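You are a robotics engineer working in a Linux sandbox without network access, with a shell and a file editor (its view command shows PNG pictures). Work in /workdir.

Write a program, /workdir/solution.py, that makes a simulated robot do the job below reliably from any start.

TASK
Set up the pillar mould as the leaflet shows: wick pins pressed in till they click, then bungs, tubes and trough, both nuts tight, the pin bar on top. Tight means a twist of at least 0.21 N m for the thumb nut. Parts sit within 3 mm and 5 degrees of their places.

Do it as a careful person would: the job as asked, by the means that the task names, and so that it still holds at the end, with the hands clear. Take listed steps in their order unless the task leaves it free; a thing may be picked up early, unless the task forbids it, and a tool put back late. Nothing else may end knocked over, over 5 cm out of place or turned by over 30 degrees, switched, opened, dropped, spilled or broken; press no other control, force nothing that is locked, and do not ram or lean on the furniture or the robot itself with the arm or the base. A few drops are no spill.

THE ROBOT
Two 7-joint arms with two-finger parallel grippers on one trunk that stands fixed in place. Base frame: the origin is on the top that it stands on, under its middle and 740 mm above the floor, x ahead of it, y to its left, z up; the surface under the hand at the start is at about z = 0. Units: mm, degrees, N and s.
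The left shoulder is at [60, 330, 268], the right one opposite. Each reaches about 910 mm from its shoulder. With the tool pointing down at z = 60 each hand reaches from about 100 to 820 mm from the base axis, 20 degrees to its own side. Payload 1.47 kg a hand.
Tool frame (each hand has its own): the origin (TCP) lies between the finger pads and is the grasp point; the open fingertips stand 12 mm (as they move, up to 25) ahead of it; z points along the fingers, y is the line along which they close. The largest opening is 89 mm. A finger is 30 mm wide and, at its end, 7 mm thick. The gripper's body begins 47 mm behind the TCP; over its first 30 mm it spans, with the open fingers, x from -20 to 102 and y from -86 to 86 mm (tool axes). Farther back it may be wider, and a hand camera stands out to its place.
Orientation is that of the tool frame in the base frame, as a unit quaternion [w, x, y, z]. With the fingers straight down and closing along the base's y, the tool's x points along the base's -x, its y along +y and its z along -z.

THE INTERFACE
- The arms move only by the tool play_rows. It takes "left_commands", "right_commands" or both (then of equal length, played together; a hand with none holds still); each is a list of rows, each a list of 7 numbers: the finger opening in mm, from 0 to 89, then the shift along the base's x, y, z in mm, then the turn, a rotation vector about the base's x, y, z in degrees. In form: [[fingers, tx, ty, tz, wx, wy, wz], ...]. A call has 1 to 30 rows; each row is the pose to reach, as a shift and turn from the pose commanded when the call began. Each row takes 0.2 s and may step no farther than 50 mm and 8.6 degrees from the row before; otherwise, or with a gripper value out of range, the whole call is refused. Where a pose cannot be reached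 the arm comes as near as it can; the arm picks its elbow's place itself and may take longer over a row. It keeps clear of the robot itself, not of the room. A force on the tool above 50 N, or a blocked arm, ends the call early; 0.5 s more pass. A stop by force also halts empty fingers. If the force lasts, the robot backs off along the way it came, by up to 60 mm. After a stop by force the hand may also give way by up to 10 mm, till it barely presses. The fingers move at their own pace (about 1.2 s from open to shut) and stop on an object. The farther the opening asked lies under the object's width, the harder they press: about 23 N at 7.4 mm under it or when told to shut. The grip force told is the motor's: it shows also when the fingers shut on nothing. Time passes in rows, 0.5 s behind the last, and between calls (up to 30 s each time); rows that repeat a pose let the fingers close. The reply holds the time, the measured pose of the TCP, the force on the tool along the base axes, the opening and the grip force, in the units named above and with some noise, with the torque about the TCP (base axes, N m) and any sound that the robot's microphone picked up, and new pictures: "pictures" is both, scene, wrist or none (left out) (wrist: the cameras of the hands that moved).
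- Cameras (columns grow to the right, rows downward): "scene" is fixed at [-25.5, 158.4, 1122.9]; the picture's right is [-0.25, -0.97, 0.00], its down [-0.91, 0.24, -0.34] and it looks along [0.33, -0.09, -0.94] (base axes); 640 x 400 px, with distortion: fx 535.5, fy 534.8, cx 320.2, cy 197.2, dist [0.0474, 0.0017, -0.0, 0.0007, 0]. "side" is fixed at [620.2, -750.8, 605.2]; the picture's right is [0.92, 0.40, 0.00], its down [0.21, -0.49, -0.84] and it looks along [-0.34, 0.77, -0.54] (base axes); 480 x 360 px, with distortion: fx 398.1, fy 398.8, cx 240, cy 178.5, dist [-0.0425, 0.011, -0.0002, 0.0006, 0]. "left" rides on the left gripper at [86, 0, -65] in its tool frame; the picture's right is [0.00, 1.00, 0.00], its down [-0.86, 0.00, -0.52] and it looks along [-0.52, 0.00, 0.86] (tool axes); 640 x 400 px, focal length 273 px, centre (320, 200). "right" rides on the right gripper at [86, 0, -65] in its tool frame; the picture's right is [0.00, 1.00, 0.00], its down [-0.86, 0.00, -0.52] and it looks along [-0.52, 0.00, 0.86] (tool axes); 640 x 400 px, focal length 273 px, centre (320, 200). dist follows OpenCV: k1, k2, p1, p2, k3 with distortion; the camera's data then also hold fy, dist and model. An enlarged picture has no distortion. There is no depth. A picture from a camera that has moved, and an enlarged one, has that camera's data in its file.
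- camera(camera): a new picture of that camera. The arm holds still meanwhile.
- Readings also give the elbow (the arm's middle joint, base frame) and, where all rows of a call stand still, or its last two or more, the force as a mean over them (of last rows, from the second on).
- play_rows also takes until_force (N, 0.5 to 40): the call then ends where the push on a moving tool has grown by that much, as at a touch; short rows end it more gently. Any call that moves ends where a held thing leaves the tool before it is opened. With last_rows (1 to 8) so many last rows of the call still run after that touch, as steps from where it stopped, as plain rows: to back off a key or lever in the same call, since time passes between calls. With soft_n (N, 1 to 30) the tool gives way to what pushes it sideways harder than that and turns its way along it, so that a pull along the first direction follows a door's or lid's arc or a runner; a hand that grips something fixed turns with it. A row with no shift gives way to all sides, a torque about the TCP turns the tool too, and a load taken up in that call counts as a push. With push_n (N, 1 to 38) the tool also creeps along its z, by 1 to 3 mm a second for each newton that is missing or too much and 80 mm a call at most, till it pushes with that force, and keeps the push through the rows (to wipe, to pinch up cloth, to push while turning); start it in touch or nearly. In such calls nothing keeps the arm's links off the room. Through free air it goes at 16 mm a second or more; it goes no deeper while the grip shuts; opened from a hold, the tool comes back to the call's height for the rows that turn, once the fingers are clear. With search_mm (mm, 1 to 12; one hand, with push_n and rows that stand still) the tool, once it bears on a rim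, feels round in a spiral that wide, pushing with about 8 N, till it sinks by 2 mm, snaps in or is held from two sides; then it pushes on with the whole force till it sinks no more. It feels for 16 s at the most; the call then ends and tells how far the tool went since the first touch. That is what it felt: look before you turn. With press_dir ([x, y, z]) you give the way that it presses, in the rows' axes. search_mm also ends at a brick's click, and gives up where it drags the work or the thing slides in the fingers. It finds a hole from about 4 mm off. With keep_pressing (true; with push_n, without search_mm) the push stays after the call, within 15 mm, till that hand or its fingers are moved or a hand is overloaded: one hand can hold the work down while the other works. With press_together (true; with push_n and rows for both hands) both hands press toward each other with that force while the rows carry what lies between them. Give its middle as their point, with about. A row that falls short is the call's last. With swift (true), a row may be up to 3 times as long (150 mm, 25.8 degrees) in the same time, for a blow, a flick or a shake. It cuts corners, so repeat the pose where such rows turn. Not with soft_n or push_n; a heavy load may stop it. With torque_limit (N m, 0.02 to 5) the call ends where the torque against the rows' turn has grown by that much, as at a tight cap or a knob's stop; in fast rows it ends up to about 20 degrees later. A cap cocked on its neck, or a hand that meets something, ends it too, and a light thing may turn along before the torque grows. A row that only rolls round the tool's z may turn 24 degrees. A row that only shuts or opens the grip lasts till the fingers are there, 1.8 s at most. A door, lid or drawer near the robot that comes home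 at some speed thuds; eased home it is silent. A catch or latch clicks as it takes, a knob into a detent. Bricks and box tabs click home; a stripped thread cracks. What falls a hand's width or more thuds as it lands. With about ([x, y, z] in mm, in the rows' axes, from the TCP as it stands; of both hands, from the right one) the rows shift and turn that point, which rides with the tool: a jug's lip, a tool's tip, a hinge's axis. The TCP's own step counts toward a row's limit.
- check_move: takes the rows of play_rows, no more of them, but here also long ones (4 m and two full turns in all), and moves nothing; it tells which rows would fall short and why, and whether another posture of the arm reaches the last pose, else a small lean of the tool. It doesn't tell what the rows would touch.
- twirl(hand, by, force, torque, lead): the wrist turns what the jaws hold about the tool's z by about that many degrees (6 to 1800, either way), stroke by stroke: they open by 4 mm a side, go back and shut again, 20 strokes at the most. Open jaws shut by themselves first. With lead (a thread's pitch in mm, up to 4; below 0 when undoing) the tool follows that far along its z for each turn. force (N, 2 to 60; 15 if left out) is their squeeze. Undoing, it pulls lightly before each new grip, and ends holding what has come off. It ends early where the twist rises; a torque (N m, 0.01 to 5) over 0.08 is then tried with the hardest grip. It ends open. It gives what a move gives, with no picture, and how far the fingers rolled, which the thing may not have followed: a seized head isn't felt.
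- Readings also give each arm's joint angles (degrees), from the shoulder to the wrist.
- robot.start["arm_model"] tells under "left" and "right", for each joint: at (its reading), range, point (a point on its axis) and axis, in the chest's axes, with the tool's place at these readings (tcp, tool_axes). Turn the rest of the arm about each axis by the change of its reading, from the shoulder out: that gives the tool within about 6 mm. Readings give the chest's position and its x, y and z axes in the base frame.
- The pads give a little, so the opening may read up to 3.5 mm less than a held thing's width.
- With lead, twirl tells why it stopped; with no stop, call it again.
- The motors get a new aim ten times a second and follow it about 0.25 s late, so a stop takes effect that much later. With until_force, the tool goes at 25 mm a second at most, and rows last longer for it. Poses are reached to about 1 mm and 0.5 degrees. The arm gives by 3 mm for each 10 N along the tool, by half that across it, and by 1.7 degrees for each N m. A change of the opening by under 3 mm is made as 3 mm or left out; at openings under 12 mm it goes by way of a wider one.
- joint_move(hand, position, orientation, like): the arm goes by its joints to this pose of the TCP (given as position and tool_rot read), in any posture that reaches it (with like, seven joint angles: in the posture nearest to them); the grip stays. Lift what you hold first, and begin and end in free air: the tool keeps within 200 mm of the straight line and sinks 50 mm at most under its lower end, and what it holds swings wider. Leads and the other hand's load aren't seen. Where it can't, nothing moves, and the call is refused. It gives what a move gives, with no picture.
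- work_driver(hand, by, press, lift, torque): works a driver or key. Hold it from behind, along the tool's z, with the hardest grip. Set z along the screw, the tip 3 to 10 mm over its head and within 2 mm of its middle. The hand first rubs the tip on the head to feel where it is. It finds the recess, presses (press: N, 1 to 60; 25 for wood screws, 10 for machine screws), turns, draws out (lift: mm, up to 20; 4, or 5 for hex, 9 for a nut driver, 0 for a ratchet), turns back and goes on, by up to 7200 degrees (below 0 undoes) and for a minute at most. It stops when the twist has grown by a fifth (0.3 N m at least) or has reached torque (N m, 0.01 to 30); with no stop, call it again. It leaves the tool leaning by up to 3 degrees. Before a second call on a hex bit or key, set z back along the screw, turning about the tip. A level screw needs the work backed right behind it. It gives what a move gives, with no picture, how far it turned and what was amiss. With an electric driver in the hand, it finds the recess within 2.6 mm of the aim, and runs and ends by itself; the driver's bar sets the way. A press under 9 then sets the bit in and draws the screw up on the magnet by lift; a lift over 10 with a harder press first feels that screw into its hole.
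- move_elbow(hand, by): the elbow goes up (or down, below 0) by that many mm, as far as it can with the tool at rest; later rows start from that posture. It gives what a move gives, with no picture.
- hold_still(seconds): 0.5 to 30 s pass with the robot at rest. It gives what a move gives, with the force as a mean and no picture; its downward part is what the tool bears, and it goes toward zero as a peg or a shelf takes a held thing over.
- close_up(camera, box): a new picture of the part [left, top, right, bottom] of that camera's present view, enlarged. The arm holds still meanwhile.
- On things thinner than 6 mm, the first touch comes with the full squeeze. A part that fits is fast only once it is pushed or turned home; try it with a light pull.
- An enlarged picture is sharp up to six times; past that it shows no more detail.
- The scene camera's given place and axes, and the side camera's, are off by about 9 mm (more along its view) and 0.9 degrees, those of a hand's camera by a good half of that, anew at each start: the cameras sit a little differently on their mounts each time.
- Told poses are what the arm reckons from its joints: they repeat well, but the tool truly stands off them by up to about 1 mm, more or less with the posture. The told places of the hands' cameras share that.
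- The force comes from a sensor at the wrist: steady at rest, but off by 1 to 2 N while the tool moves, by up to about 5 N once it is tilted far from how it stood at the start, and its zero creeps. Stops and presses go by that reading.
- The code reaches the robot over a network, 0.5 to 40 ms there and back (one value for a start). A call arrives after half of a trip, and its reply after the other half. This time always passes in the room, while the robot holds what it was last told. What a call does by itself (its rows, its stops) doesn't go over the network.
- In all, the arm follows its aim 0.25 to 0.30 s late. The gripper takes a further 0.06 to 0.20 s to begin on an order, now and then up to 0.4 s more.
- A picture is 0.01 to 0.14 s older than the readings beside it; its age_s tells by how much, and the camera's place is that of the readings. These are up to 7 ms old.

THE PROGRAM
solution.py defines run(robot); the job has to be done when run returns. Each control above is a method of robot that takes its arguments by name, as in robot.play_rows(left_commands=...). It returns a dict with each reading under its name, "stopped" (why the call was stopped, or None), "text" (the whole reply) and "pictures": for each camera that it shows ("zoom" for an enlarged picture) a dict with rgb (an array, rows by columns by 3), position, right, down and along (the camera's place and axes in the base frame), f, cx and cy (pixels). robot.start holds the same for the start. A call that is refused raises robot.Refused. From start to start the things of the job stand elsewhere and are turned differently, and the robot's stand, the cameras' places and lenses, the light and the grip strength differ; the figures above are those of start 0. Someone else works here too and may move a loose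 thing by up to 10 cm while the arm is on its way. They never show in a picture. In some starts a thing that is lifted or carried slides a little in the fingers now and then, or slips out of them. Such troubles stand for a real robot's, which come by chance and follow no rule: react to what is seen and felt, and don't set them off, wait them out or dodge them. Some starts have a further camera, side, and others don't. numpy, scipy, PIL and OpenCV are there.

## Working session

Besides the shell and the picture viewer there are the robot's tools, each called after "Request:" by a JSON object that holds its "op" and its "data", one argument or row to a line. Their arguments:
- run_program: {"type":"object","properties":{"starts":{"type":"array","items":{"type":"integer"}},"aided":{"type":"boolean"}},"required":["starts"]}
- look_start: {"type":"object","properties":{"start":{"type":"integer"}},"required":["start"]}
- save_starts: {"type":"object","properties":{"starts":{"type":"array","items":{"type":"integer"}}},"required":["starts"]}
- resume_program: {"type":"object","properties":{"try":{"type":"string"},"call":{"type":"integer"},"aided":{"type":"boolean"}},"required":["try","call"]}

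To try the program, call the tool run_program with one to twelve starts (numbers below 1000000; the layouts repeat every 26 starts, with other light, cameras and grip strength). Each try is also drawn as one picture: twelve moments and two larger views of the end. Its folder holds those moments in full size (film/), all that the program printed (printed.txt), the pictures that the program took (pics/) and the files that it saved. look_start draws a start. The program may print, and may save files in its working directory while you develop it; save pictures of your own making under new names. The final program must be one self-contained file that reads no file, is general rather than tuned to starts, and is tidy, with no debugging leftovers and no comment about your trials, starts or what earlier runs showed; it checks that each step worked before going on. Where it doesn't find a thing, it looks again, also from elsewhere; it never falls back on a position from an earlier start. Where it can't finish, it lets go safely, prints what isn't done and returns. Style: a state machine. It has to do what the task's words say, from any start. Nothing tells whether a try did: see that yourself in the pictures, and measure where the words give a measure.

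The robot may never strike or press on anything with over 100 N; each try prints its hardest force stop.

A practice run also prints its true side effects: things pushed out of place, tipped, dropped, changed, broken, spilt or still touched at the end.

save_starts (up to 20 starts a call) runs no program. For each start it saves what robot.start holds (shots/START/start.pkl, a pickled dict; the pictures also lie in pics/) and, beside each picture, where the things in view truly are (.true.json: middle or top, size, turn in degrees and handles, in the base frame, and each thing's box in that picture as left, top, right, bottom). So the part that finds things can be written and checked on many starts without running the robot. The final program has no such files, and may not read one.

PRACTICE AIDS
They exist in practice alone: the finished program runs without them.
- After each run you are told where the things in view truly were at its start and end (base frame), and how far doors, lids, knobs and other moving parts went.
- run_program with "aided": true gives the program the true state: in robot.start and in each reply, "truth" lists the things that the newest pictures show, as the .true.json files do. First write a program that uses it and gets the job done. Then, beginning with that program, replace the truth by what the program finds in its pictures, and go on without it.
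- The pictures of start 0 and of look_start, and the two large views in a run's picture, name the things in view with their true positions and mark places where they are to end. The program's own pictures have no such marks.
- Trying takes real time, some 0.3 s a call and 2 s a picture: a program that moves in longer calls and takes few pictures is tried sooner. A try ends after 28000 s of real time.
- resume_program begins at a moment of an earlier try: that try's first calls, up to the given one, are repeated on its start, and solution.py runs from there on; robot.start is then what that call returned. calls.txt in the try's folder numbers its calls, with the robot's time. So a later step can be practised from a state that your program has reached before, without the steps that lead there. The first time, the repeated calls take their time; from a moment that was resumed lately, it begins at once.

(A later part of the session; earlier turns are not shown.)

View /workdir/m.png

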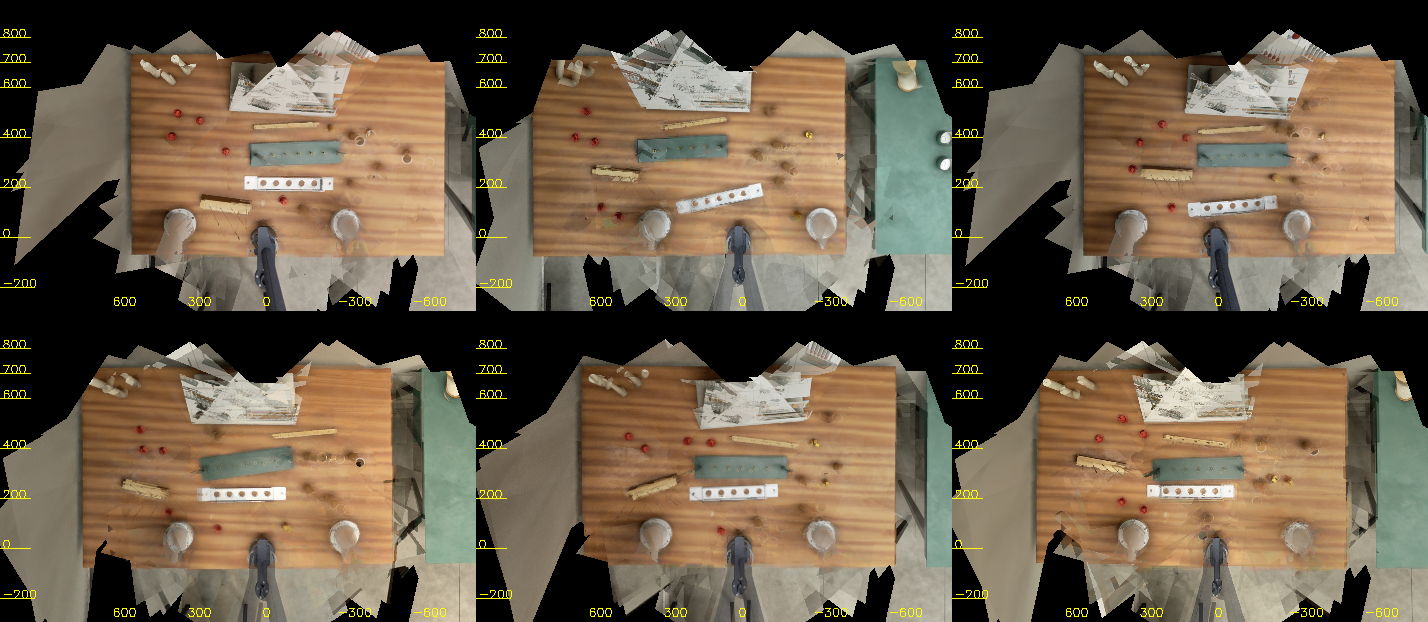

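```bash
cd /workdir && ls && wc -l src/*.py && cat src/a_geometry.py src/b_view.py
```

```text
base.py
brief.sh
build.sh
dbg.py
dbg2.py
dev.py
dv.py
ed.py
exp.py
kin.py
last_exp.txt
lib.py
m.png
mkexp.sh
mkfull.sh
mont.py
mounts.pkl
o1.txt
o2.txt
pics
q1.png
q13.png
runs
shots
show.sh
solution.py
src
src_v1
start0
t1.py
t10.py
t11.py
t12.py
t13.py
t14.py
t15.py
t16.py
t17.py
t18.py
t19.py
t2.py
t20.py
t21.py
t3.py
t4.py
t5.py
t6.py
t7.py
t8.py
t9.py
truth.py
until.txt
vis0.py
vv.py
  165 src/a_geometry.py
  152 src/b_view.py
  111 src/c_find.py
  176 src/d_arm.py
  259 src/e_room.py
  473 src/f_job.py
 1336 total
"""Sets up the pillar mould: pins, bungs, tubes, trough, nuts and pin bar, in that order.

Both hand cameras are calibrated on the mould's sockets, the table is surveyed, and a state
machine then fetches each part, fits it and checks it. Lengths are in mm, angles in degrees.
"""
import re
from copy import copy
from dataclasses import dataclass, replace
from itertools import combinations, product

import cv2
import numpy as np
from scipy.ndimage import maximum_filter
from scipy.optimize import least_squares
from scipy.spatial.transform import Rotation

UP = np.array([0.0, 0.0, 1.0])
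TOOL_DOWN = np.diag([-1.0, 1.0, -1.0])
CAMERA_AT = np.array([86.0, 0.0, -65.0])
CAMERA_AXES = np.array([[0.0, 1.0, 0.0], [-0.8561, 0.0, -0.5168], [-0.5168, 0.0, 0.8561]])
PICTURE, FOCAL = np.array([640, 400]), 273.0
COLUMNS = np.array([[60.0, 330.0, 0.0], [60.0, -330.0, 0.0]])
CARRY_HEIGHT = 285.0


# ---------------------------------------------------------------- geometry

def turn(vector):
    return Rotation.from_rotvec(vector, degrees=True).as_matrix()


def turn_of(matrix):
    return Rotation.from_matrix(matrix).as_rotvec(degrees=True)


def heading(degrees):
    angle = np.radians(degrees)
    return np.stack([np.cos(angle), np.sin(angle), np.zeros_like(angle)], -1)


def bearing(vector):
    return float(np.degrees(np.arctan2(vector[1], vector[0])))


def wrap(degrees, period=360.0):
    return (degrees + period / 2) % period - period / 2


def at(point, z):
    return np.array([point[0], point[1], z], float)


def apart(a, b):
    return float(np.hypot(a[0] - b[0], a[1] - b[1]))


def attitude(yaw, lean=0.0):
    """Fingers down, the camera looking toward yaw; a lean tips the fingers that way too."""
    return turn([0, 0, yaw]) @ turn([0, -lean, 0]) @ TOOL_DOWN


def yaw_of(tool):
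    return bearing(tool[:, 1]) - 90


def finger_reach(gap):
    """How far the fingertips stand ahead of the TCP."""
    return float(np.interp(gap, [0, 12, 26, 40, 60, 75, 89], [24.4, 25.3, 25.1, 24.0, 20.9, 17.0, 12.0]))


@dataclass(eq=False)
class Pose:
    """Where something stands: the middle of its foot, and the direction of its length."""
    centre: np.ndarray
    yaw: float = 0.0

    def point(self, along=0.0, z=0.0, across=0.0):
        return self.centre + along * heading(self.yaw) + across * heading(self.yaw + 90) + z * UP


# ---------------------------------------------------------------- the parts

def bright(colours):
    return colours[..., 0].copy()


def dark(colours):
    return -colours[..., 0]


def warm(colours):
    return (colours[..., 0] - colours[..., 2]) / (colours.sum(-1) + 30)


def ruddy(colours):
    return (colours[..., 0] - colours[..., 1]) / (colours.sum(-1) + 30)


@dataclass(frozen=True)
class Marks:
    """A row of level circles by which a thing is measured; shade falls outward across their rims."""
    places: tuple
    z: float
    radius: float
    shade: object


@dataclass(frozen=True, eq=False)
class Kind:
    """A thing's size and marks, how it is gripped and where it goes on the mould."""
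    name: str
    length: float
    width: float
    height: float
    marks: Marks = None
    tip: float = 0.0        # the fingertips' height over its foot
    opening: float = 0.0    # of the fingers, before the grip
    gap: float = 0.0        # what the fingers read when they hold it
    slots: tuple = ()       # its places along the base
    above: float = 0.0      # the height of its foot just before it meets the mould
    seat: float = 0.0       # the height of its foot when it is home

    @property
    def long(self):
        return self.length > self.width


SOCKETS, STUDS, MIDDLE = (-100.0, -50.0, 0.0, 50.0, 100.0), (-160.0, 160.0), (0.0,)
BASE = Kind("base", 360, 90, 12, Marks(SOCKETS, 22, 5.3, bright))
POST = Kind("post", 15, 15, 126)
LEAFLET = Kind("leaflet", 425, 24, 0)
BLOCK = Kind("block", 200, 39, 28, Marks((-80.0, -40.0, 0.0, 40.0, 80.0), 28, 2.7, dark))
PIN = Kind("pin", 4, 4, 135, None, 77.3, 24, 4, SOCKETS, 28, 12.5)
BUNG = Kind("bung", 34, 34, 20, Marks(MIDDLE, 20, 2.25, dark), 8.8, 42, 21, SOCKETS, 152, 12)
TUBE = Kind("tube", 32, 32, 90, Marks(MIDDLE, 90, 14, dark), 67.3, 48, 31, SOCKETS, 156, 16)
TROUGH = Kind("trough", 350, 52, 16, Marks(SOCKETS, 3.8, 11.6, warm), 3.6, 61, 52, MIDDLE, 155, 106)
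NUT = Kind("nut", 30, 30, 24, Marks(MIDDLE, 24, 3.7, dark), 12.2, 46, 29, STUDS, 132, 111)
BAR = Kind("bar", 260, 18, 16, Marks(SOCKETS, 16, 3.4, dark), 4.5, 27, 18, MIDDLE, 154, 122)
ORDER = (PIN, BUNG, TUBE, TROUGH, NUT, BAR)
PIN_FOOT = 6.0
FLANGES = Marks(SOCKETS, 16, 17, ruddy)


@dataclass(eq=False)
class Thing(Pose):
    kind: Kind = None

    def outline_distance(self, points):
        """How far these points lie outside its footprint."""
        offset = np.asarray(points, float)[..., :2] - self.centre[:2]
        if not self.kind.long:
            return np.linalg.norm(offset, axis=-1) - self.kind.width / 2
        beyond = np.abs(offset @ heading(self.yaw + np.array([0, 90]))[:, :2].T) - [self.kind.length / 2, self.kind.width / 2]
        return np.linalg.norm(np.maximum(beyond, 0), axis=-1) + np.minimum(beyond.max(-1), 0)

    def surface(self):
        """Points on its top and down its sides."""
        length, width, height = self.kind.length, self.kind.width, self.kind.height
        if self.kind.long:
            grid = np.meshgrid(*(np.linspace(-size / 2, size / 2, int(size / 9) + 2) for size in (length, width)))
            return self.point(grid[0].reshape(-1, 1), height, grid[1].reshape(-1, 1))
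        ring = width / 2 * heading(np.linspace(0, 360, int(width / 2.5) + 4, endpoint=False))
        return np.vstack([self.point(z=z) + ring for z in np.arange(height, 5, -20)] + [self.point(z=height)])


# ---------------------------------------------------------------- pictures

class View:
    """A hand camera's picture, placed in the base frame by way of the camera's mount."""

    def __init__(self, picture, tcp, gap, mount):
        self.rgb, self.gap = picture["rgb"].astype(np.float32), gap
        self.f, self.centre = picture["f"], np.array([picture["cx"], picture["cy"]])
        told = np.array([picture["right"], picture["down"], picture["along"]]).T @ CAMERA_AXES
        self.tool, self.tcp = Rotation.from_matrix(told).as_matrix(), np.array(tcp, float)
        self.wood = wood_tint(self.rgb)
        self.set_mount(mount)

    def set_mount(self, mount):
        self.place = self.tcp + self.tool @ (CAMERA_AT + mount[:3])
        self.axes = turn(mount[3:]) @ CAMERA_AXES @ self.tool.T

    def project(self, points):
        seen = (np.asarray(points, float) - self.place) @ self.axes.T
        return self.centre + self.f * seen[..., :2] / np.maximum(seen[..., 2:], 1e-3)

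    def shows(self, points, margin=0.0):
        pixels = self.project(points)
        return ((pixels > margin) & (pixels < np.array(self.rgb.shape[1::-1]) - margin)).all(-1)

    def behind_fingers(self, points):
        """Whether the hand's own fingers hide these points."""
        eye = (self.place - self.tcp) @ self.tool
        sight = (points - self.place) @ self.tool
        hidden = np.zeros(sight.shape[:-1], bool)
        for face in (-16.0, 0.0, 16.0):
            share = (face - eye[0]) / np.minimum(sight[..., 0], -1e-6)
            side = np.abs(eye[1] + share * sight[..., 1]) - self.gap / 2
            back = finger_reach(self.gap) + 2 - eye[2] - share * sight[..., 2]
            hidden |= (share < 1) & (back > 0) & (side > -2) & (side < 10 + 0.6 * back)
        return hidden

    def grain(self, point):
        """The size of a pixel at this point."""
        return float((point - self.place) @ self.axes[2] / self.f)

    def at_height(self, point, z):
        """Where the line of sight to this point passes the height z."""
        return self.place + (point - self.place) * (z - self.place[2]) / (point[2] - self.place[2])

    def sample(self, points):
        pixels = (self.project(points) - 0.5).astype(np.float32)
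        return cv2.remap(self.rgb, pixels[..., 0], pixels[..., 1], cv2.INTER_LINEAR, borderMode=cv2.BORDER_REPLICATE)

    def plan(self, centre, half, step, yaw=0.0):
        """The picture laid flat on the level square round centre: its colours and their places."""
        along, across = (np.arange(-h, h + step / 2, step) for h in np.broadcast_to(half, 2))
        places = centre + along[:, None, None] * heading(yaw) + across[None, :, None] * heading(yaw + 90)
        return self.sample(places), places


def ring_map(plan, radius):
    """From -1 to 1: how steadily the plan darkens outward on a circle of this radius (in cells)."""
    smooth = cv2.GaussianBlur(plan, (0, 0), 0.8)
    down, right = cv2.Sobel(smooth, cv2.CV_32F, 0, 1), cv2.Sobel(smooth, cv2.CV_32F, 1, 0)
    size = np.hypot(down, right)
    size += np.percentile(size, 80) + 1e-6
    rows, columns = np.mgrid[-int(radius + 3):int(radius + 4), -int(radius + 3):int(radius + 4)]
    rows, columns = rows - rows.mean(), columns - columns.mean()
    distance = np.hypot(rows, columns) + 1e-9
    weight = np.exp(-0.5 * ((distance - radius) / 0.8) ** 2)
    weight /= weight.sum() * distance
    return -(cv2.filter2D(down / size, -1, weight * rows) + cv2.filter2D(right / size, -1, weight * columns))


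def best_place(score, places):
    cell = np.unravel_index(score.argmax(), score.shape)
    return places[cell].copy(), float(score[cell])


def fit_circle(view, shade, centre, radius, reach):
    """Fits a level circle to the edge where shade(colours) falls outward.

    Gives its centre, its radius and the share of its rim that was found.
    """
    centre, spokes = np.array(centre, float), heading(np.arange(0, 360, 4.0))
    pixel = max(view.grain(centre), 0.1)
    slope, index = np.c_[spokes[:, :2], np.ones(len(spokes))], np.arange(len(spokes))
    for width in (max(reach, 2.5 * pixel), max(reach / 2, 2.5 * pixel), 2.5 * pixel):
        steps = np.arange(-width - 2 * pixel, width + 2 * pixel, pixel / 2)
        profile = shade(view.sample(centre + spokes[:, None] * (radius + steps)[None, :, None]))
        fall = cv2.GaussianBlur(-np.gradient(profile, axis=1), (9, 1), 1.5)
        peak = fall[:, 3:-3].argmax(1) + 3
        before, top, after = (fall[index, peak + k] for k in (-1, 0, 1))
        edge = steps[peak] + np.clip((before - after) / np.minimum(2 * (before - 2 * top + after), -1e-9), -1, 1) * pixel / 2
        weight = np.ones(len(edge))
        for _ in range(10):
            change = np.linalg.lstsq(slope * weight[:, None], edge * weight, rcond=None)[0]
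            miss = edge - slope @ change
            weight = (1 + (miss / max(0.3 * pixel, np.median(np.abs(miss)))) ** 2) ** -0.75
        centre[:2] += change[:2]
        radius += change[2]
    return centre, radius, float(np.mean((np.abs(miss) < max(0.8 * pixel, 0.02 * radius, 0.25)) & (top > 0)))


def find_marks(view, pose, marks, slack):
    """The marks that this picture shows within slack of their places, as pairs of place and centre."""
    step = marks.radius / 10
    shown = [along for along in marks.places
             if view.shows(pose.point(along, marks.z), 20) and not view.behind_fingers(pose.point(along, marks.z))]
    maps = []
    for along in shown:
        colours, places = view.plan(pose.point(along, marks.z), slack + 1.5 * marks.radius, step)
        inside = np.linalg.norm(places - pose.point(along, marks.z), axis=-1) < slack
        maps.append((ring_map(marks.shade(colours), 10) * inside, places))
    if not maps:
        return []
    play = 2 * int(2.5 / step) + 1
    together = sum(maximum_filter(score, play) for score, _ in maps)
    near = maximum_filter(together >= together.max() - 1e-6, play)
    found = []
    for along, (score, places) in zip(shown, maps):
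        centre, strength = best_place(score * near, places)
        if strength > 0.33 and view.shows(centre, 5 + marks.radius / view.grain(centre)):
            centre, radius, share = fit_circle(view, marks.shade, centre, marks.radius, 0.15 * marks.radius)
            if share > 0.55 and abs(radius - marks.radius) < 0.4 + 0.08 * marks.radius:
                found.append((along, centre))
    return found


def measure(view, pose, marks, slack):
    """The pose that the marks in this picture give, or None where it shows none."""
    found = find_marks(view, pose, marks, slack)
    if not found:
        return None
    alongs, centres = (np.array(part) for part in zip(*found))
    yaw = pose.yaw
    if np.ptp(alongs) >= 80:
        yaw += wrap(bearing((alongs - alongs.mean()) @ centres) - yaw)
    return Pose(at(np.median(centres - alongs[:, None] * heading(yaw), axis=0), pose.centre[2]), yaw)


def adjust(sightings, base, mount):
    """The camera's mount and the base's pose that fit the pixels of the sockets best, and the misfit."""
    def misses(x):
        pose, out = Pose(at(x[6:8], 0), x[8]), []
        for view, pixels in sightings:
            view.set_mount(x[:6])
            for along, pixel in pixels:
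                point = pose.point(along, BASE.marks.z)
                out.append((view.project(point) - pixel) * view.grain(point))
        return np.r_[np.ravel(out), x[:3] / 100, x[3:6] / 5]

    fit = least_squares(misses, np.r_[mount, base.centre[:2], base.yaw], loss="soft_l1", f_scale=0.3)
    return fit.x[:6], Pose(at(fit.x[6:8], 0), fit.x[8]), float(np.percentile(np.abs(misses(fit.x)[:-6]), 80))
```

```bash
cd /workdir && cat src/c_find.py
```

```text
# ---------------------------------------------------------------- finding things

def tints(colours):
    """Red against green, green against blue, and brightness, as logarithms."""
    logs = np.log(colours + 8)
    return np.stack([logs[..., 0] - logs[..., 1], logs[..., 1] - logs[..., 2], logs[..., 1]], -1)


def wood_tint(rgb):
    """The tint of the table top, which is what most of the warm pixels show."""
    tint = tints(cv2.blur(rgb, (5, 5))[::4, ::4]).reshape(-1, 3)
    wooden = tint[(tint[:, 0] > 0.15) & (tint[:, 1] > 0.15) & (tint[:, 2] > 3.7)]
    return np.median(wooden if len(wooden) > 100 else tint, axis=0)


def qualities(colours, wood):
    """How red, tan, grey and so on these colours are: 0 for the table, about 1 for a part."""
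    tint = tints(colours)
    reddish, golden, light = tint[..., 0], tint[..., 1], tint[..., 2] - wood[2]
    hue = golden - reddish * wood[1] / wood[0]
    grey = np.clip((0.7 - (reddish + golden) / (wood[0] + wood[1])) / 0.45, 0, 1)
    green = np.clip((0.25 * golden + wood[0] - 0.33 - reddish) / 0.15, 0, 1)
    glare = np.clip((light - 0.5) / 0.3, 0, 1)
    tan = np.minimum(hue / 0.13, (wood[0] + 0.02 - reddish) / 0.1)
    return {"red": -hue / 0.6, "tan": tan * (1 - grey), "grey": grey, "green": green * (1 - glare),
            "brass": np.maximum((hue - 0.15) / 0.3 * (1 - grey), glare), "dark": (-light - 0.3) / 0.6}


def overhead(views, centre, half, step):
    """Qualities of the level patch round centre, as most of the views see them, and their places."""
    layers = {}
    for view in views:
        colours, places = view.plan(centre, half, step)
        unseen = ~view.shows(places) | view.behind_fingers(places)
        for name, layer in qualities(cv2.GaussianBlur(colours, (0, 0), 0.6), view.wood).items():
            layers.setdefault(name, []).append(np.where(unseen, np.inf, np.clip(layer, 0, 1)))
    seen = np.isfinite(layers["red"]).sum(0)
    middle = np.stack([np.maximum(seen - 1, 0) // 2, seen // 2]).clip(0, len(views) - 1)
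    maps = {name: np.where(seen > 0, np.take_along_axis(np.sort(stack, 0), middle, 0).mean(0), 0).astype(np.float32)
            for name, stack in layers.items()}
    return dict(maps, seen=seen > 0), places


def band(layer, step, inner, outer):
    """The mean of a layer between two radii round each cell."""
    reach = int(outer / step) + 1
    distance = np.hypot(*np.mgrid[-reach:reach + 1, -reach:reach + 1]) * step
    kernel = np.clip((outer - distance) / step + 0.5, 0, 1) * np.clip((distance - inner) / step + 0.5, 0, 1)
    return cv2.filter2D(layer, -1, kernel / kernel.sum())


def round_score(kind, maps, step):
    """How well each cell does as the middle of this round thing."""
    if kind is BUNG:
        return band(maps["red"], step, 3, 13) - band(maps["red"], step, 22, 28)
    if kind is NUT:
        return band(maps["brass"], step, 5, 13) - band(maps["brass"], step, 20, 26)
    rim = band(maps["grey"], step, 14, 16) - band(maps["grey"], step, 18, 21)
    hollow = band(maps["dark"], step, -1, 12) - band(maps["dark"], step, 14.5, 16)
    return 1.5 * np.minimum(rim, hollow)


def long_score(kind, maps, step, yaw):
    """How well each cell does as the middle of this long thing, lying at this yaw."""
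    layer = maps[{BASE: "green", TROUGH: "grey", LEAFLET: "grey"}.get(kind, "tan")]
    side = int(np.hypot(*layer.shape))
    spin = np.array([heading(yaw + 90), heading(yaw)])[:, 1::-1]
    warp = np.c_[spin, side / 2 - spin @ (np.array(layer.shape[::-1]) - 1) / 2]
    upright = cv2.warpAffine(np.dstack([layer, maps["seen"]]).astype(np.float32), warp, (side, side))

    def mean(length, width, along=0.0, across=0.0):
        box = cv2.blur(upright, (2 * round(width / step / 2 - 0.5) + 1, 2 * round(length / step / 2 - 0.5) + 1))
        return np.roll(box[..., 0] / (0.3 + 0.7 * np.maximum(box[..., 1], 0.45)), (-round(along / step), -round(across / step)), (0, 1))

    near, far = (mean(kind.length, 10, across=way * (kind.width / 2 + 10)) for way in (1, -1))
    ends = sum(mean(20, kind.width, along=way * (kind.length / 2 + 12)) for way in (1, -1))
    flanks = near + 1 - far if kind is LEAFLET else np.maximum(near, far)
    score = mean(kind.length, kind.width - 2) - 0.15 * ends - flanks
    return cv2.warpAffine(score, warp, layer.shape[::-1], flags=cv2.INTER_LINEAR | cv2.WARP_INVERSE_MAP)


def search(kind, views, centre, half, least=0.5):
    """Poses where this kind of thing shows in the patch round centre, the likeliest first."""
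    step = 3.0 if kind.long else 1.5
    level = {TROUGH: 6.0, BUNG: 15.0}.get(kind, kind.height)
    maps, places = overhead(views, at(centre, level), np.add(half, kind.length / 2 + 15), step)
    yaws = np.arange(0, 180, 2.5) if kind.long else [0.0]
    scores = np.array([long_score(kind, maps, step, yaw) if kind.long else round_score(kind, maps, step) for yaw in yaws])
    score, which = scores.max(0), scores.argmax(0)
    score[(np.abs(places - at(centre, 0))[..., :2] > half).any(-1)] = 0
    score *= score == maximum_filter(score, 7)
    found = []
    for cell in np.argsort(-score, axis=None)[:np.count_nonzero(score > least)]:
        place = places.reshape(-1, 3)[cell]
        if all(apart(place, other.centre) > max(0.6 * kind.length, 28) for other in found):
            found.append(Pose(at(place, 0), float(yaws[which.flat[cell]])))
    return found


def table_edge(views):
    """How far to the left the table top is seen to reach: a wall may stand right behind it."""
    layers = []
    for view in views:
        colours, places = view.plan(np.array([330.0, 680.0, 0.0]), (200, 300), 2.0)
        unseen = ~view.shows(places) | view.behind_fingers(places)
        layers.append(np.ma.array(tints(colours)[..., :2].sum(-1), mask=unseen))
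    colour = np.ma.vstack(layers)
    profile = np.where(colour.count(0) > 40, np.ma.median(colour, axis=0).filled(0), 0)
    return float(places[0, np.cumsum(profile - 0.68 * np.median(profile[:40])).argmax(), 1])
```

```bash
cd /workdir && cat src/d_arm.py src/e_room.py
```

```text
# ---------------------------------------------------------------- the arms

class Chain:
    """One arm's kinematics, from the model that the robot gives at the start."""

    def __init__(self, start, name):
        model, chest = start["arm_model"][name], np.array(start["chest position"], float)
        to_base = np.array(start["chest axes"], float).T
        self.zero, self.limits = np.array(model["at"], float), np.array(model["range"], float)
        self.points = np.array(model["point"], float) @ to_base.T + chest
        self.axes = np.array(model["axis"], float) @ to_base.T
        self.axes /= np.linalg.norm(self.axes, axis=1, keepdims=True)
        self.tcp = to_base @ model["tcp"] + chest
        self.tool = Rotation.from_matrix(to_base @ np.array(model["tool_axes"], float).T).as_matrix()

    def forward(self, joints):
        """The joints' points and axes, the TCP and the tool's axes at these angles."""
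        turns = turn(self.axes * (joints - self.zero)[:, None])
        spin, shift, points, axes = np.eye(3), np.zeros(3), [], []
        for point, axis, own in zip(self.points, self.axes, turns):
            points.append(spin @ point + shift)
            axes.append(spin @ axis)
            spin = spin @ own
            shift = points[-1] - spin @ point
        return np.array(points), np.array(axes), spin @ self.tcp + shift, spin @ self.tool

    def inverse(self, place, tool, seed, locked=2):
        """Angles near the seed that reach the pose without rolling the upper arm, or None."""
        joints = np.array(seed, float)
        freedom = np.where(np.arange(7) == locked, 0.02, 1.0)
        for _ in range(40):
            points, axes, tcp, now = self.forward(joints)
            miss = np.r_[(place - tcp) / 300, np.radians(turn_of(tool @ now.T))]
            if np.linalg.norm(miss) < 1e-3:
                joints[6] = wrap(joints[6])
                inside = (joints > self.limits[:, 0] + 2) & (joints < self.limits[:, 1] - 2)
                return joints if inside.all() else None
            slope = np.vstack([np.cross(axes, tcp - points).T / 300, axes.T]) * freedom
            step = np.degrees(freedom * (slope.T @ np.linalg.solve(slope @ slope.T + 1e-3 * np.eye(6), miss)))
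            joints += step * min(1.0, 25 / np.abs(step).max())
        return None


class Stuck(Exception):
    """The job cannot go on."""


class Slipped(Exception):
    """The held thing has left the fingers."""


class Hand:
    """One arm with its gripper and camera. It keeps the pose last commanded as its aim."""

    def __init__(self, robot, name, sounds):
        self.robot, self.name, self.side = robot, name, 1 if name == "left" else -1
        self.chain = Chain(robot.start, name)
        self.shoulder = at(self.chain.points[0], 0)
        self.mount, self.wood, self.opening, self.loaded, self.sounds = np.zeros(6), None, 89.0, False, sounds
        self.read(robot.start)
        self.aim, self.aim_tool = self.place, self.tool

    def read(self, reply):
        w, x, y, z = reply[self.name + "_tool_rot"]
        self.place, self.tool = np.array(reply[self.name + "_position"], float), Rotation.from_quat([x, y, z, w]).as_matrix()
        self.joints, self.gap = np.array(reply[self.name + "_joint angles"], float), reply[self.name + "_finger_gap"]
        self.stopped, self.text = reply["stopped"], reply["text"]
        self.touched = "as much as was asked" in self.text
        self.sounds += re.findall(r"\w+", " ".join(re.findall(r"heard: (.*)", self.text)))
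        if self.loaded and ("left the tool" in self.text or self.gap < self.opening + 1.5):
            self.aim, self.aim_tool, self.loaded = self.place, self.tool, False
            raise Slipped

    def follow(self, reply, place, tool, straight=True):
        """Takes in the reply to a move toward this pose, and tells whether the hand got there.

        The motors ignore the last millimetre of a move, so only a miss across its way corrects the aim.
        """
        way = place - self.aim
        self.read(reply)
        miss, twist = self.place - place, turn_of(self.tool @ tool.T)
        short = way * (miss @ way) / max(way @ way, 1.0)
        arrived = not self.stopped and np.linalg.norm(miss) < 4 and np.linalg.norm(twist) < 2
        if arrived:
            trust = (0.3 if np.linalg.norm(miss - short) < 1 else 0.7) * (straight and np.linalg.norm(way) > 5)
            self.aim, self.aim_tool = place + trust * (miss - short), turn(trust * twist) @ tool
        elif self.touched and np.linalg.norm(twist) < 2:
            self.aim, self.aim_tool = place + short, tool
        else:
            self.aim, self.aim_tool = self.place, self.tool
        return arrived

    def is_at(self, place, tool):
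        return np.linalg.norm(place - self.aim) < 1.5 and np.linalg.norm(turn_of(tool @ self.aim_tool.T)) < 0.7

    def eye(self):
        return self.place + self.tool @ (CAMERA_AT + self.mount[:3])

    def azimuth(self, place):
        return bearing(place - self.shoulder)

    def posture(self, place, tool):
        """The joint angles for this pose with the arm in an upright plane, or None."""
        return self.chain.inverse(place, tool, [-self.side * self.azimuth(place), -10, 0, 140, 0, 50, 0])

    def row(self, place, tool):
        return [float(value) for value in (self.opening, *(place - self.aim), *turn_of(tool @ self.aim_tool.T))]

    def reaches(self, places, tool):
        reply = self.robot.check_move(**{self.name + "_commands": [self.row(place, tool) for place in places]})
        return "fall short" not in reply["text"]

    def move(self, place, tool=None, step=40.0, **options):
        """Goes straight to the pose, step mm a row; False where it was stopped or fell short."""
        tool = self.aim_tool if tool is None else tool
        while True:
            whole = np.array(self.row(place, tool))
            if np.abs(whole[1:]).max() < 0.12:
                return True
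            count = int(max(1, np.ceil(np.linalg.norm(whole[1:4]) / step), np.ceil(np.linalg.norm(whole[4:]) / 7.5)))
            rows = [np.r_[whole[0], whole[1:] * k / count] for k in range(1, min(count, 30) + 1)]
            reply = self.robot.play_rows(**{self.name + "_commands": [row.tolist() for row in rows]}, **options)
            arrived = self.follow(reply, self.aim + rows[-1][1:4], turn(rows[-1][4:]) @ self.aim_tool)
            if not arrived or count <= 30:
                return arrived

    def feel(self, place, tool=None, force=4.0, step=5.0):
        """Goes slowly to the pose; False where it touched something on the way."""
        return self.move(place, tool, step, until_force=force)

    def push(self, place, tool, force):
        """Presses down for a moment, steering back to this pose, off which the load bends the arm."""
        shift, twist = at(place - self.place, 0), turn_of(tool @ self.tool.T)
        rows = [[self.opening, *map(float, share * np.r_[shift, twist])] for share in (0.4, 0.8, 1, 1)]
        self.read(self.robot.play_rows(**{self.name + "_commands": rows}, push_n=force, press_dir=[0, 0, -1]))
        self.aim, self.aim_tool = at(self.aim + shift, self.place[2]), turn(twist) @ self.aim_tool

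    def swing(self, place, tool):
        """Goes by the joints to the pose; False where the arm finds no way."""
        x, y, z, w = Rotation.from_matrix(tool).as_quat().tolist()
        try:
            reply = self.robot.joint_move(hand=self.name, position=place.tolist(), orientation=[w, x, y, z],
                                          like=self.posture(place, tool).tolist())
        except self.robot.Refused:
            self.stopped = None
            return False
        if not reply["stopped"]:
            self.read(reply)
            reply = self.robot.hold_still(seconds=0.5)
        return self.follow(reply, place, tool, straight=False)

    def grip(self, opening):
        self.opening, self.loaded = float(opening), False
        self.read(self.robot.play_rows(**{self.name + "_commands": [self.row(self.aim, self.aim_tool)] * 2}))

    def twirl(self, **options):
        self.read(self.robot.twirl(hand=self.name, **options))
        self.aim, self.aim_tool, self.opening = self.place, self.tool, float(self.gap)

    def look(self, target=None, span=None):
        """A picture: the whole view, or enlarged so that it shows span mm round the target."""
        seen = None if target is None else (turn(self.mount[3:]) @ CAMERA_AXES
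                                            @ (self.tool.T @ (target - self.place) - CAMERA_AT - self.mount[:3]))
        size = 40 if seen is None else int(np.clip(np.ceil(FOCAL * span / max(seen[2], 1) / 5), 7, 40))
        if size == 40:
            reply = self.robot.camera(camera=self.name)
        else:
            half = size * np.array([8, 5])
            middle = np.clip(PICTURE / 2 + FOCAL * seen[:2] / seen[2], half, PICTURE - half).astype(int)
            reply = self.robot.close_up(camera=self.name, box=[*map(int, middle - half), *map(int, middle + half)])
        view = View(reply["pictures"][self.name if size == 40 else "zoom"], self.place, self.gap, self.mount)
        if self.wood is not None:
            view.wood[:2] = self.wood
        return view


# ---------------------------------------------------------------- the room and the plans

def hand_clearance(points, place, tool, opening):
    """How far these points stay from the gripper at this pose, and from its way there."""
    inner, reach = opening / 2, finger_reach(opening)
    corner, behind = (np.interp(opening, [0, 28, 62, 89], values) for values in ([56, 65, 78, 87], [40, 44, 56, 68]))
    low_x, high_x, half_y, front = np.array([
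        [-16, 16, inner + 8, reach], [-16, 16, inner + 13, reach - 9], [-16, 16, inner + 18, reach - 38],  # fingers
        [-8, 8, (inner + 18 + corner) / 2, (reach - behind) / 2 - 12], [-8, 8, corner, 8 - behind],        # their links
        [-22, 22, 50, -47], [-38, 38, 52, -90], [-56, 0, 17, -80], [-48, 48, 48, -150],                    # the body
        [75, 108, 22, -63], [0, 108, 15, -98]]).T                                                          # the camera
    x, y, z = ((points - place) @ tool).T[..., None]
    beyond = np.stack([np.maximum(low_x - x, x - high_x), np.abs(y) - half_y, z - front])
    return float((np.linalg.norm(np.maximum(beyond, 0), axis=0) + np.minimum(beyond.max(0), 0)).min(initial=99))


def grasp_path(thing, tool):
    """The TCP's places on its way to grip a thing: at carrying height, just over it, and at the grip."""
    kind = thing.kind
    grip = thing.point(z=kind.tip) - tool @ [-19 * tool[2, 0], 0, finger_reach(kind.gap)]
    over = grip + max(30, kind.height - kind.tip + 14) * UP
    return over + tool[:, 2] * max(CARRY_HEIGHT - over[2], 0) / tool[2, 2], over, grip


def load_clearance(points, thing, tool):
    """How far these points stay from a thing that is drawn away along a leaning tool."""
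    high, over, grip = grasp_path(thing, tool)
    points = points[:, None] - (np.linspace(over, high, 16) - grip)
    beside, under = np.maximum(thing.outline_distance(points), 0), np.minimum(points[..., 2] - thing.centre[2], 0)
    return float(np.hypot(beside, under).min(initial=99))


class Room:
    """What is known of the table: the mould, the loose things, the leaflet and the wall."""

    def __init__(self, hands):
        self.hands, self.base, self.block, self.leaflet = hands, None, None, None
        self.edge, self.loose, self.fitted = COLUMNS[0, 1] + 170, [], set()

    def seated(self, kind, slot, foot=None):
        return Thing(self.base.point(slot, kind.seat if foot is None else foot), self.base.yaw, kind)

    def ahead(self, kind):
        """The room as it will be when this kind's turn comes."""
        room, earlier = copy(self), ORDER[:ORDER.index(kind)]
        room.fitted = {(other, slot) for other in earlier for slot in other.slots}
        room.loose = [thing for thing in self.loose if thing.kind not in earlier]
        return room

    def standing(self):
        """Everything on the table but the leaflet."""
        mould = [self.seated(POST, slot) for slot in STUDS] + [self.seated(*part) for part in self.fitted]
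        return [thing for thing in (self.base, self.block, *mould, *self.loose) if thing]

    def obstacles(self, thing, known_as=None):
        """Points on all that stands near this thing, but for itself and what it sits on."""
        points = [other.surface() for other in self.standing()
                  if other is not known_as and apart(other.centre, thing.centre) > (-1 if other.kind.long else 3)]
        ring = heading(np.arange(0, 360, 12.0))
        for z in np.arange(10, 350, 20.0):
            points += [at(column, z) + (54 if 20 < z < 190 else 66) * ring for column in COLUMNS]
            points.append(z * UP + (52 if z < 120 else 30) * ring)
        if self.leaflet:
            along, z = (grid.reshape(-1, 1) for grid in np.meshgrid(np.linspace(-220, 220, 45), np.linspace(0, 235, 24)))
            points.append(self.leaflet.point(along, z, LEAFLET.width / 2 - 0.65 * z))
        points = np.vstack(points)
        return points[thing.outline_distance(points) < 230]

    def arm_is_clear(self, hand, joints):
        """Whether the arm at these angles keeps off the wall, the mast and the other arm's resting place."""
        points, axes, tcp, tool = hand.chain.forward(joints)
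        housings = points[[3, 5], 1] + 85 * np.abs(axes[[3, 5], 1]) + 50
        extremes = tcp[1] + np.array([[92, 0, -80], [0, 50, -55], [0, -50, -55], [0, 0, -290]]) @ tool[1] + [35, 35, 35, 50]
        line = np.vstack([np.linspace(points[3], points[5], 5), points[6], tcp - 70 * tool[:, 2]])
        other = COLUMNS[(1 + hand.side) // 2]
        return (max(*housings, *extremes) < self.edge + 8 and np.hypot(line[:, 0], line[:, 1]).min() > 105
                and np.hypot(*(line - other)[:, :2].T).min() > 245)

    def admits(self, hand, place, tool):
        joints = hand.posture(place, tool)
        return joints is not None and abs(joints[6]) < 162 and joints[3] > 38 and self.arm_is_clear(hand, joints)

    def staging(self, hand, place, tool):
        """The nearest place from which the arm can swing freely, or None."""
        outward = hand.azimuth(place)
        shifts = [(length * (1 + abs(np.sin(np.radians(way)))), length * heading(outward + way))
                  for length in range(30, 300, 30) for way in range(0, 360, 30)]
        for _, shift in [(0, 0)] + sorted(shifts, key=lambda one: one[0]):
            spot = place + shift
            if (spot[0] > 150 and min(apart(spot, column) for column in COLUMNS) > 265
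                    and apart(spot, hand.shoulder) < 620
                    and all(self.admits(hand, place + share * shift, tool) for share in (1, 0.7, 0.5, 0.3)[:1 + 3 * np.any(shift)])):
                return spot
        return None

    def outlook(self, hand, outward, radius=380.0, lean=-15.0):
        """A pose high over the table, turned outward by this much or as nearly as the room allows."""
        for angle in sorted(range(-80, 75, 5), key=lambda angle: abs(angle - outward)):
            angle *= hand.side
            place, tool = at(hand.shoulder + radius * heading(angle), 380), attitude(angle + 180, lean)
            if self.admits(hand, place, tool):
                break
        return place, tool


@dataclass
class Plan:
    """Which hand takes which thing, how its tool stands at both ends, and how much room that leaves."""
    hand: Hand
    thing: Thing
    lean: float
    yaw: float
    end_yaw: float
    room: float
    spot: Thing = None      # where the thing is set down on the way; None where it goes to the mould


class Planner:
    """Chooses grips that keep the hand clear of everything, and a stop on the way where one is needed."""
    LEAST, FAIR, AMPLE = 2.0, 6.0, 14.0
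    LEANS = (0.0, -15.0, 15.0, -30.0, 30.0, 40.0)

    LOWEST = {PIN: -2.0, BUNG: 72.0}    # how low the foot of a held part is taken, where that is not its seat

    def __init__(self, room, refused):
        self.room, self.refused = room, refused

    def stance(self, hand, thing, lean, yaws, points):
        """The roomiest of these yaws at which the hand reaches the thing, as (room, yaw), or None."""
        if not 70 < apart(thing.centre, hand.shoulder) < 740:
            return None
        ranked = []
        for yaw in yaws:
            if not any(hand is who and lean == how and apart(thing.centre, where) < 15 and abs(wrap(yaw - way)) < 25
                       for who, how, where, way in self.refused):
                tool = attitude(yaw, lean)
                room = min(self.AMPLE, hand_clearance(points, grasp_path(thing, tool)[2], tool, thing.kind.opening),
                           load_clearance(points, thing, tool) if lean and thing in self.room.loose else 99)
                ranked.append((room - 0.02 * abs(wrap(yaw - hand.azimuth(thing.centre) - 180)), room, yaw))
        for _, room, yaw in sorted(ranked, reverse=True):
            tool = attitude(yaw, lean)
            high, _, grip = grasp_path(thing, tool)
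            if (room >= self.LEAST and all(self.room.admits(hand, place, tool) for place in (grip, high, (grip + high) / 2))
                    and self.room.staging(hand, high, tool) is not None):
                return room, yaw
        return None

    def above(self, pose):
        """The hand and yaw with which to work straight over this place."""
        for hand in sorted(self.room.hands, key=lambda hand: abs(apart(pose.centre, hand.shoulder) - 380)):
            for yaw in hand.azimuth(pose.centre) + np.array([180, 150, 210, 120, 240]):
                if all(self.room.admits(hand, at(pose.centre, z), attitude(yaw)) for z in (170, CARRY_HEIGHT)):
                    return hand, yaw
        raise Stuck("the mould is out of reach")

    def vantages(self, place):
        """A hand, and three of its poses from which it sees this place from well apart."""
        best = (0.0, None, ())
        for hand in sorted(self.room.hands, key=lambda hand: abs(apart(place, hand.shoulder) - 330)):
            poses = []
            for yaw, back in product(hand.azimuth(place) + 180 + np.arange(-140, 141, 20), (110, 200, 20)):
                spot, tool = at(place - back * heading(yaw), CARRY_HEIGHT), attitude(yaw)
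                eye = spot + tool @ CAMERA_AT
                if (min(apart(point, column) for point in np.linspace(place, eye, 12) for column in COLUMNS) > 65
                        and min(apart(spot, column) for column in COLUMNS) > 200 and np.hypot(*spot[:2]) > 150
                        and self.room.admits(hand, spot, tool) and self.room.staging(hand, spot, tool) is not None):
                    poses.append((spot, tool, eye, abs(back - 110) + 0.1 * abs(apart(spot, hand.shoulder) - 380)))
            for trio in combinations(poses, 3):
                spread = min(250, *(apart(a[2], b[2]) for a, b in combinations(trio, 2))) - 0.2 * sum(one[3] for one in trio)
                best = max(best, (spread, hand, [one[:2] for one in trio]), key=lambda choice: choice[0])
            if best[0] > 190:
                break
        return best[1:]

    def on_mould(self, thing):
        """A plan to grip a thing that is on the mould."""
        ways = (0, 180) if thing.kind.long else (30, -30, 150, -150)
        for hand in sorted(self.room.hands, key=lambda hand: abs(apart(thing.centre, hand.shoulder) - 380)):
            stance = self.stance(hand, thing, 0.0, [thing.yaw + way for way in ways], np.zeros((0, 3)))
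            if stance:
                return Plan(hand, thing, 0.0, stance[1], stance[1], stance[0])
        raise Stuck("the mould is out of reach")

    def leans(self, kind):
        return self.LEANS[:3] if kind.long else self.LEANS

    def pick_yaws(self, thing):
        if thing.kind is PIN:
            return [thing.yaw + way for way in range(0, 360, 15) if abs(wrap(way, 180)) > 20]
        return [thing.yaw, thing.yaw + 180] if thing.kind.long else list(range(0, 360, 15))

    def direct(self, thing, slot, known_as=None):
        """The best plan that takes the thing straight to its place on the mould, or None."""
        kind, plans = thing.kind, []
        target = self.room.seated(kind, slot, self.LOWEST.get(kind))
        here = self.room.obstacles(thing, known_as or thing)
        there = self.room.obstacles(target) if not kind.long else np.zeros((0, 3))
        ways = (0, 180) if kind.long else (30, -30, 150, -150) if kind is not NUT else (60, -60, 120, -120)
        for lean in self.leans(kind) if kind is PIN or kind.long else (0.0,):
            for hand in self.room.hands:
                pick = self.stance(hand, thing, lean, self.pick_yaws(thing), here)
                fit = pick and self.stance(hand, target, lean, [target.yaw + way for way in ways], there)
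                if fit:
                    plans.append(Plan(hand, thing, lean, pick[1], fit[1], pick[0]))
            if any(plan.room >= self.FAIR for plan in plans):
                break
        return max(plans, default=None, key=lambda plan: plan.room - 0.02 * max(
            apart(place, plan.hand.shoulder) for place in (thing.centre, target.centre)))

    def is_free(self, spot, known_as):
        points = self.room.obstacles(spot, known_as)
        return spot.outline_distance(points).min(initial=99) > 20 and spot.surface()[:, 1].max() < self.room.edge - 80

    def relay(self, thing, slot, least):
        """A plan that sets the thing down where it can be taken to the mould when its turn comes, or None."""
        here, base = self.room.obstacles(thing, thing), self.room.base
        later = Planner(self.room.ahead(thing.kind), self.refused) if thing.kind.long else self
        spots = [Thing(base.point(along, 0, across), base.yaw, thing.kind)
                 for along in range(-450, 451, 25) for across in range(-240, 241, 15)]
        spots = [spot for spot in sorted(spots, key=lambda spot: apart(spot.centre, thing.centre))
                 if 130 < spot.centre[0] < 540 and min(apart(spot.centre, column) for column in COLUMNS) > 250]
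        for lean in self.leans(thing.kind):
            for hand in sorted(self.room.hands, key=lambda hand: apart(thing.centre, hand.shoulder)):
                pick = self.stance(hand, thing, lean, self.pick_yaws(thing), here)
                for spot in (spot for spot in spots if self.is_free(spot, thing)) if pick and pick[0] >= least else ():
                    drop = self.stance(hand, spot, lean, self.pick_yaws(spot), self.room.obstacles(spot, thing))
                    onward = drop and drop[0] >= self.FAIR and later.direct(spot, slot, thing)
                    if onward and onward.room >= self.FAIR + 4:
                        return Plan(hand, thing, lean, pick[1], drop[1], pick[0], spot)
        return None

    def make_room(self, kind):
        """A plan that moves a long thing which the growing mould would put out of reach, or None."""
        for thing in self.room.loose:
            if thing.kind.long and ORDER.index(thing.kind) > ORDER.index(kind):
                plan = Planner(self.room.ahead(thing.kind), self.refused).direct(thing, 0.0)
                if not plan or plan.room < self.FAIR:
                    plan = self.relay(thing, 0.0, self.FAIR if kind in (PIN, BUNG) else self.LEAST)
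                    if plan:
                        return plan
        return None

    def plan(self, kind, slot):
        """The best way to bring a thing of this kind to this place on the mould, or None."""
        target = self.room.seated(kind, slot)
        things = sorted((thing for thing in self.room.loose if thing.kind is kind),
                        key=lambda thing: apart(thing.centre, target.centre))
        best = None
        for thing in things:
            plan = self.direct(thing, slot)
            if plan and (not best or plan.room - abs(plan.lean) > best.room - abs(best.lean)):
                best = plan
            if best and best.room >= self.AMPLE and not best.lean:
                break
        if kind is PIN or best and best.room >= self.FAIR:
            return best
        leasts = (self.FAIR,) if best else (self.FAIR, self.LEAST)
        return next(filter(None, (self.relay(thing, slot, least) for least in leasts for thing in things)), best)
```

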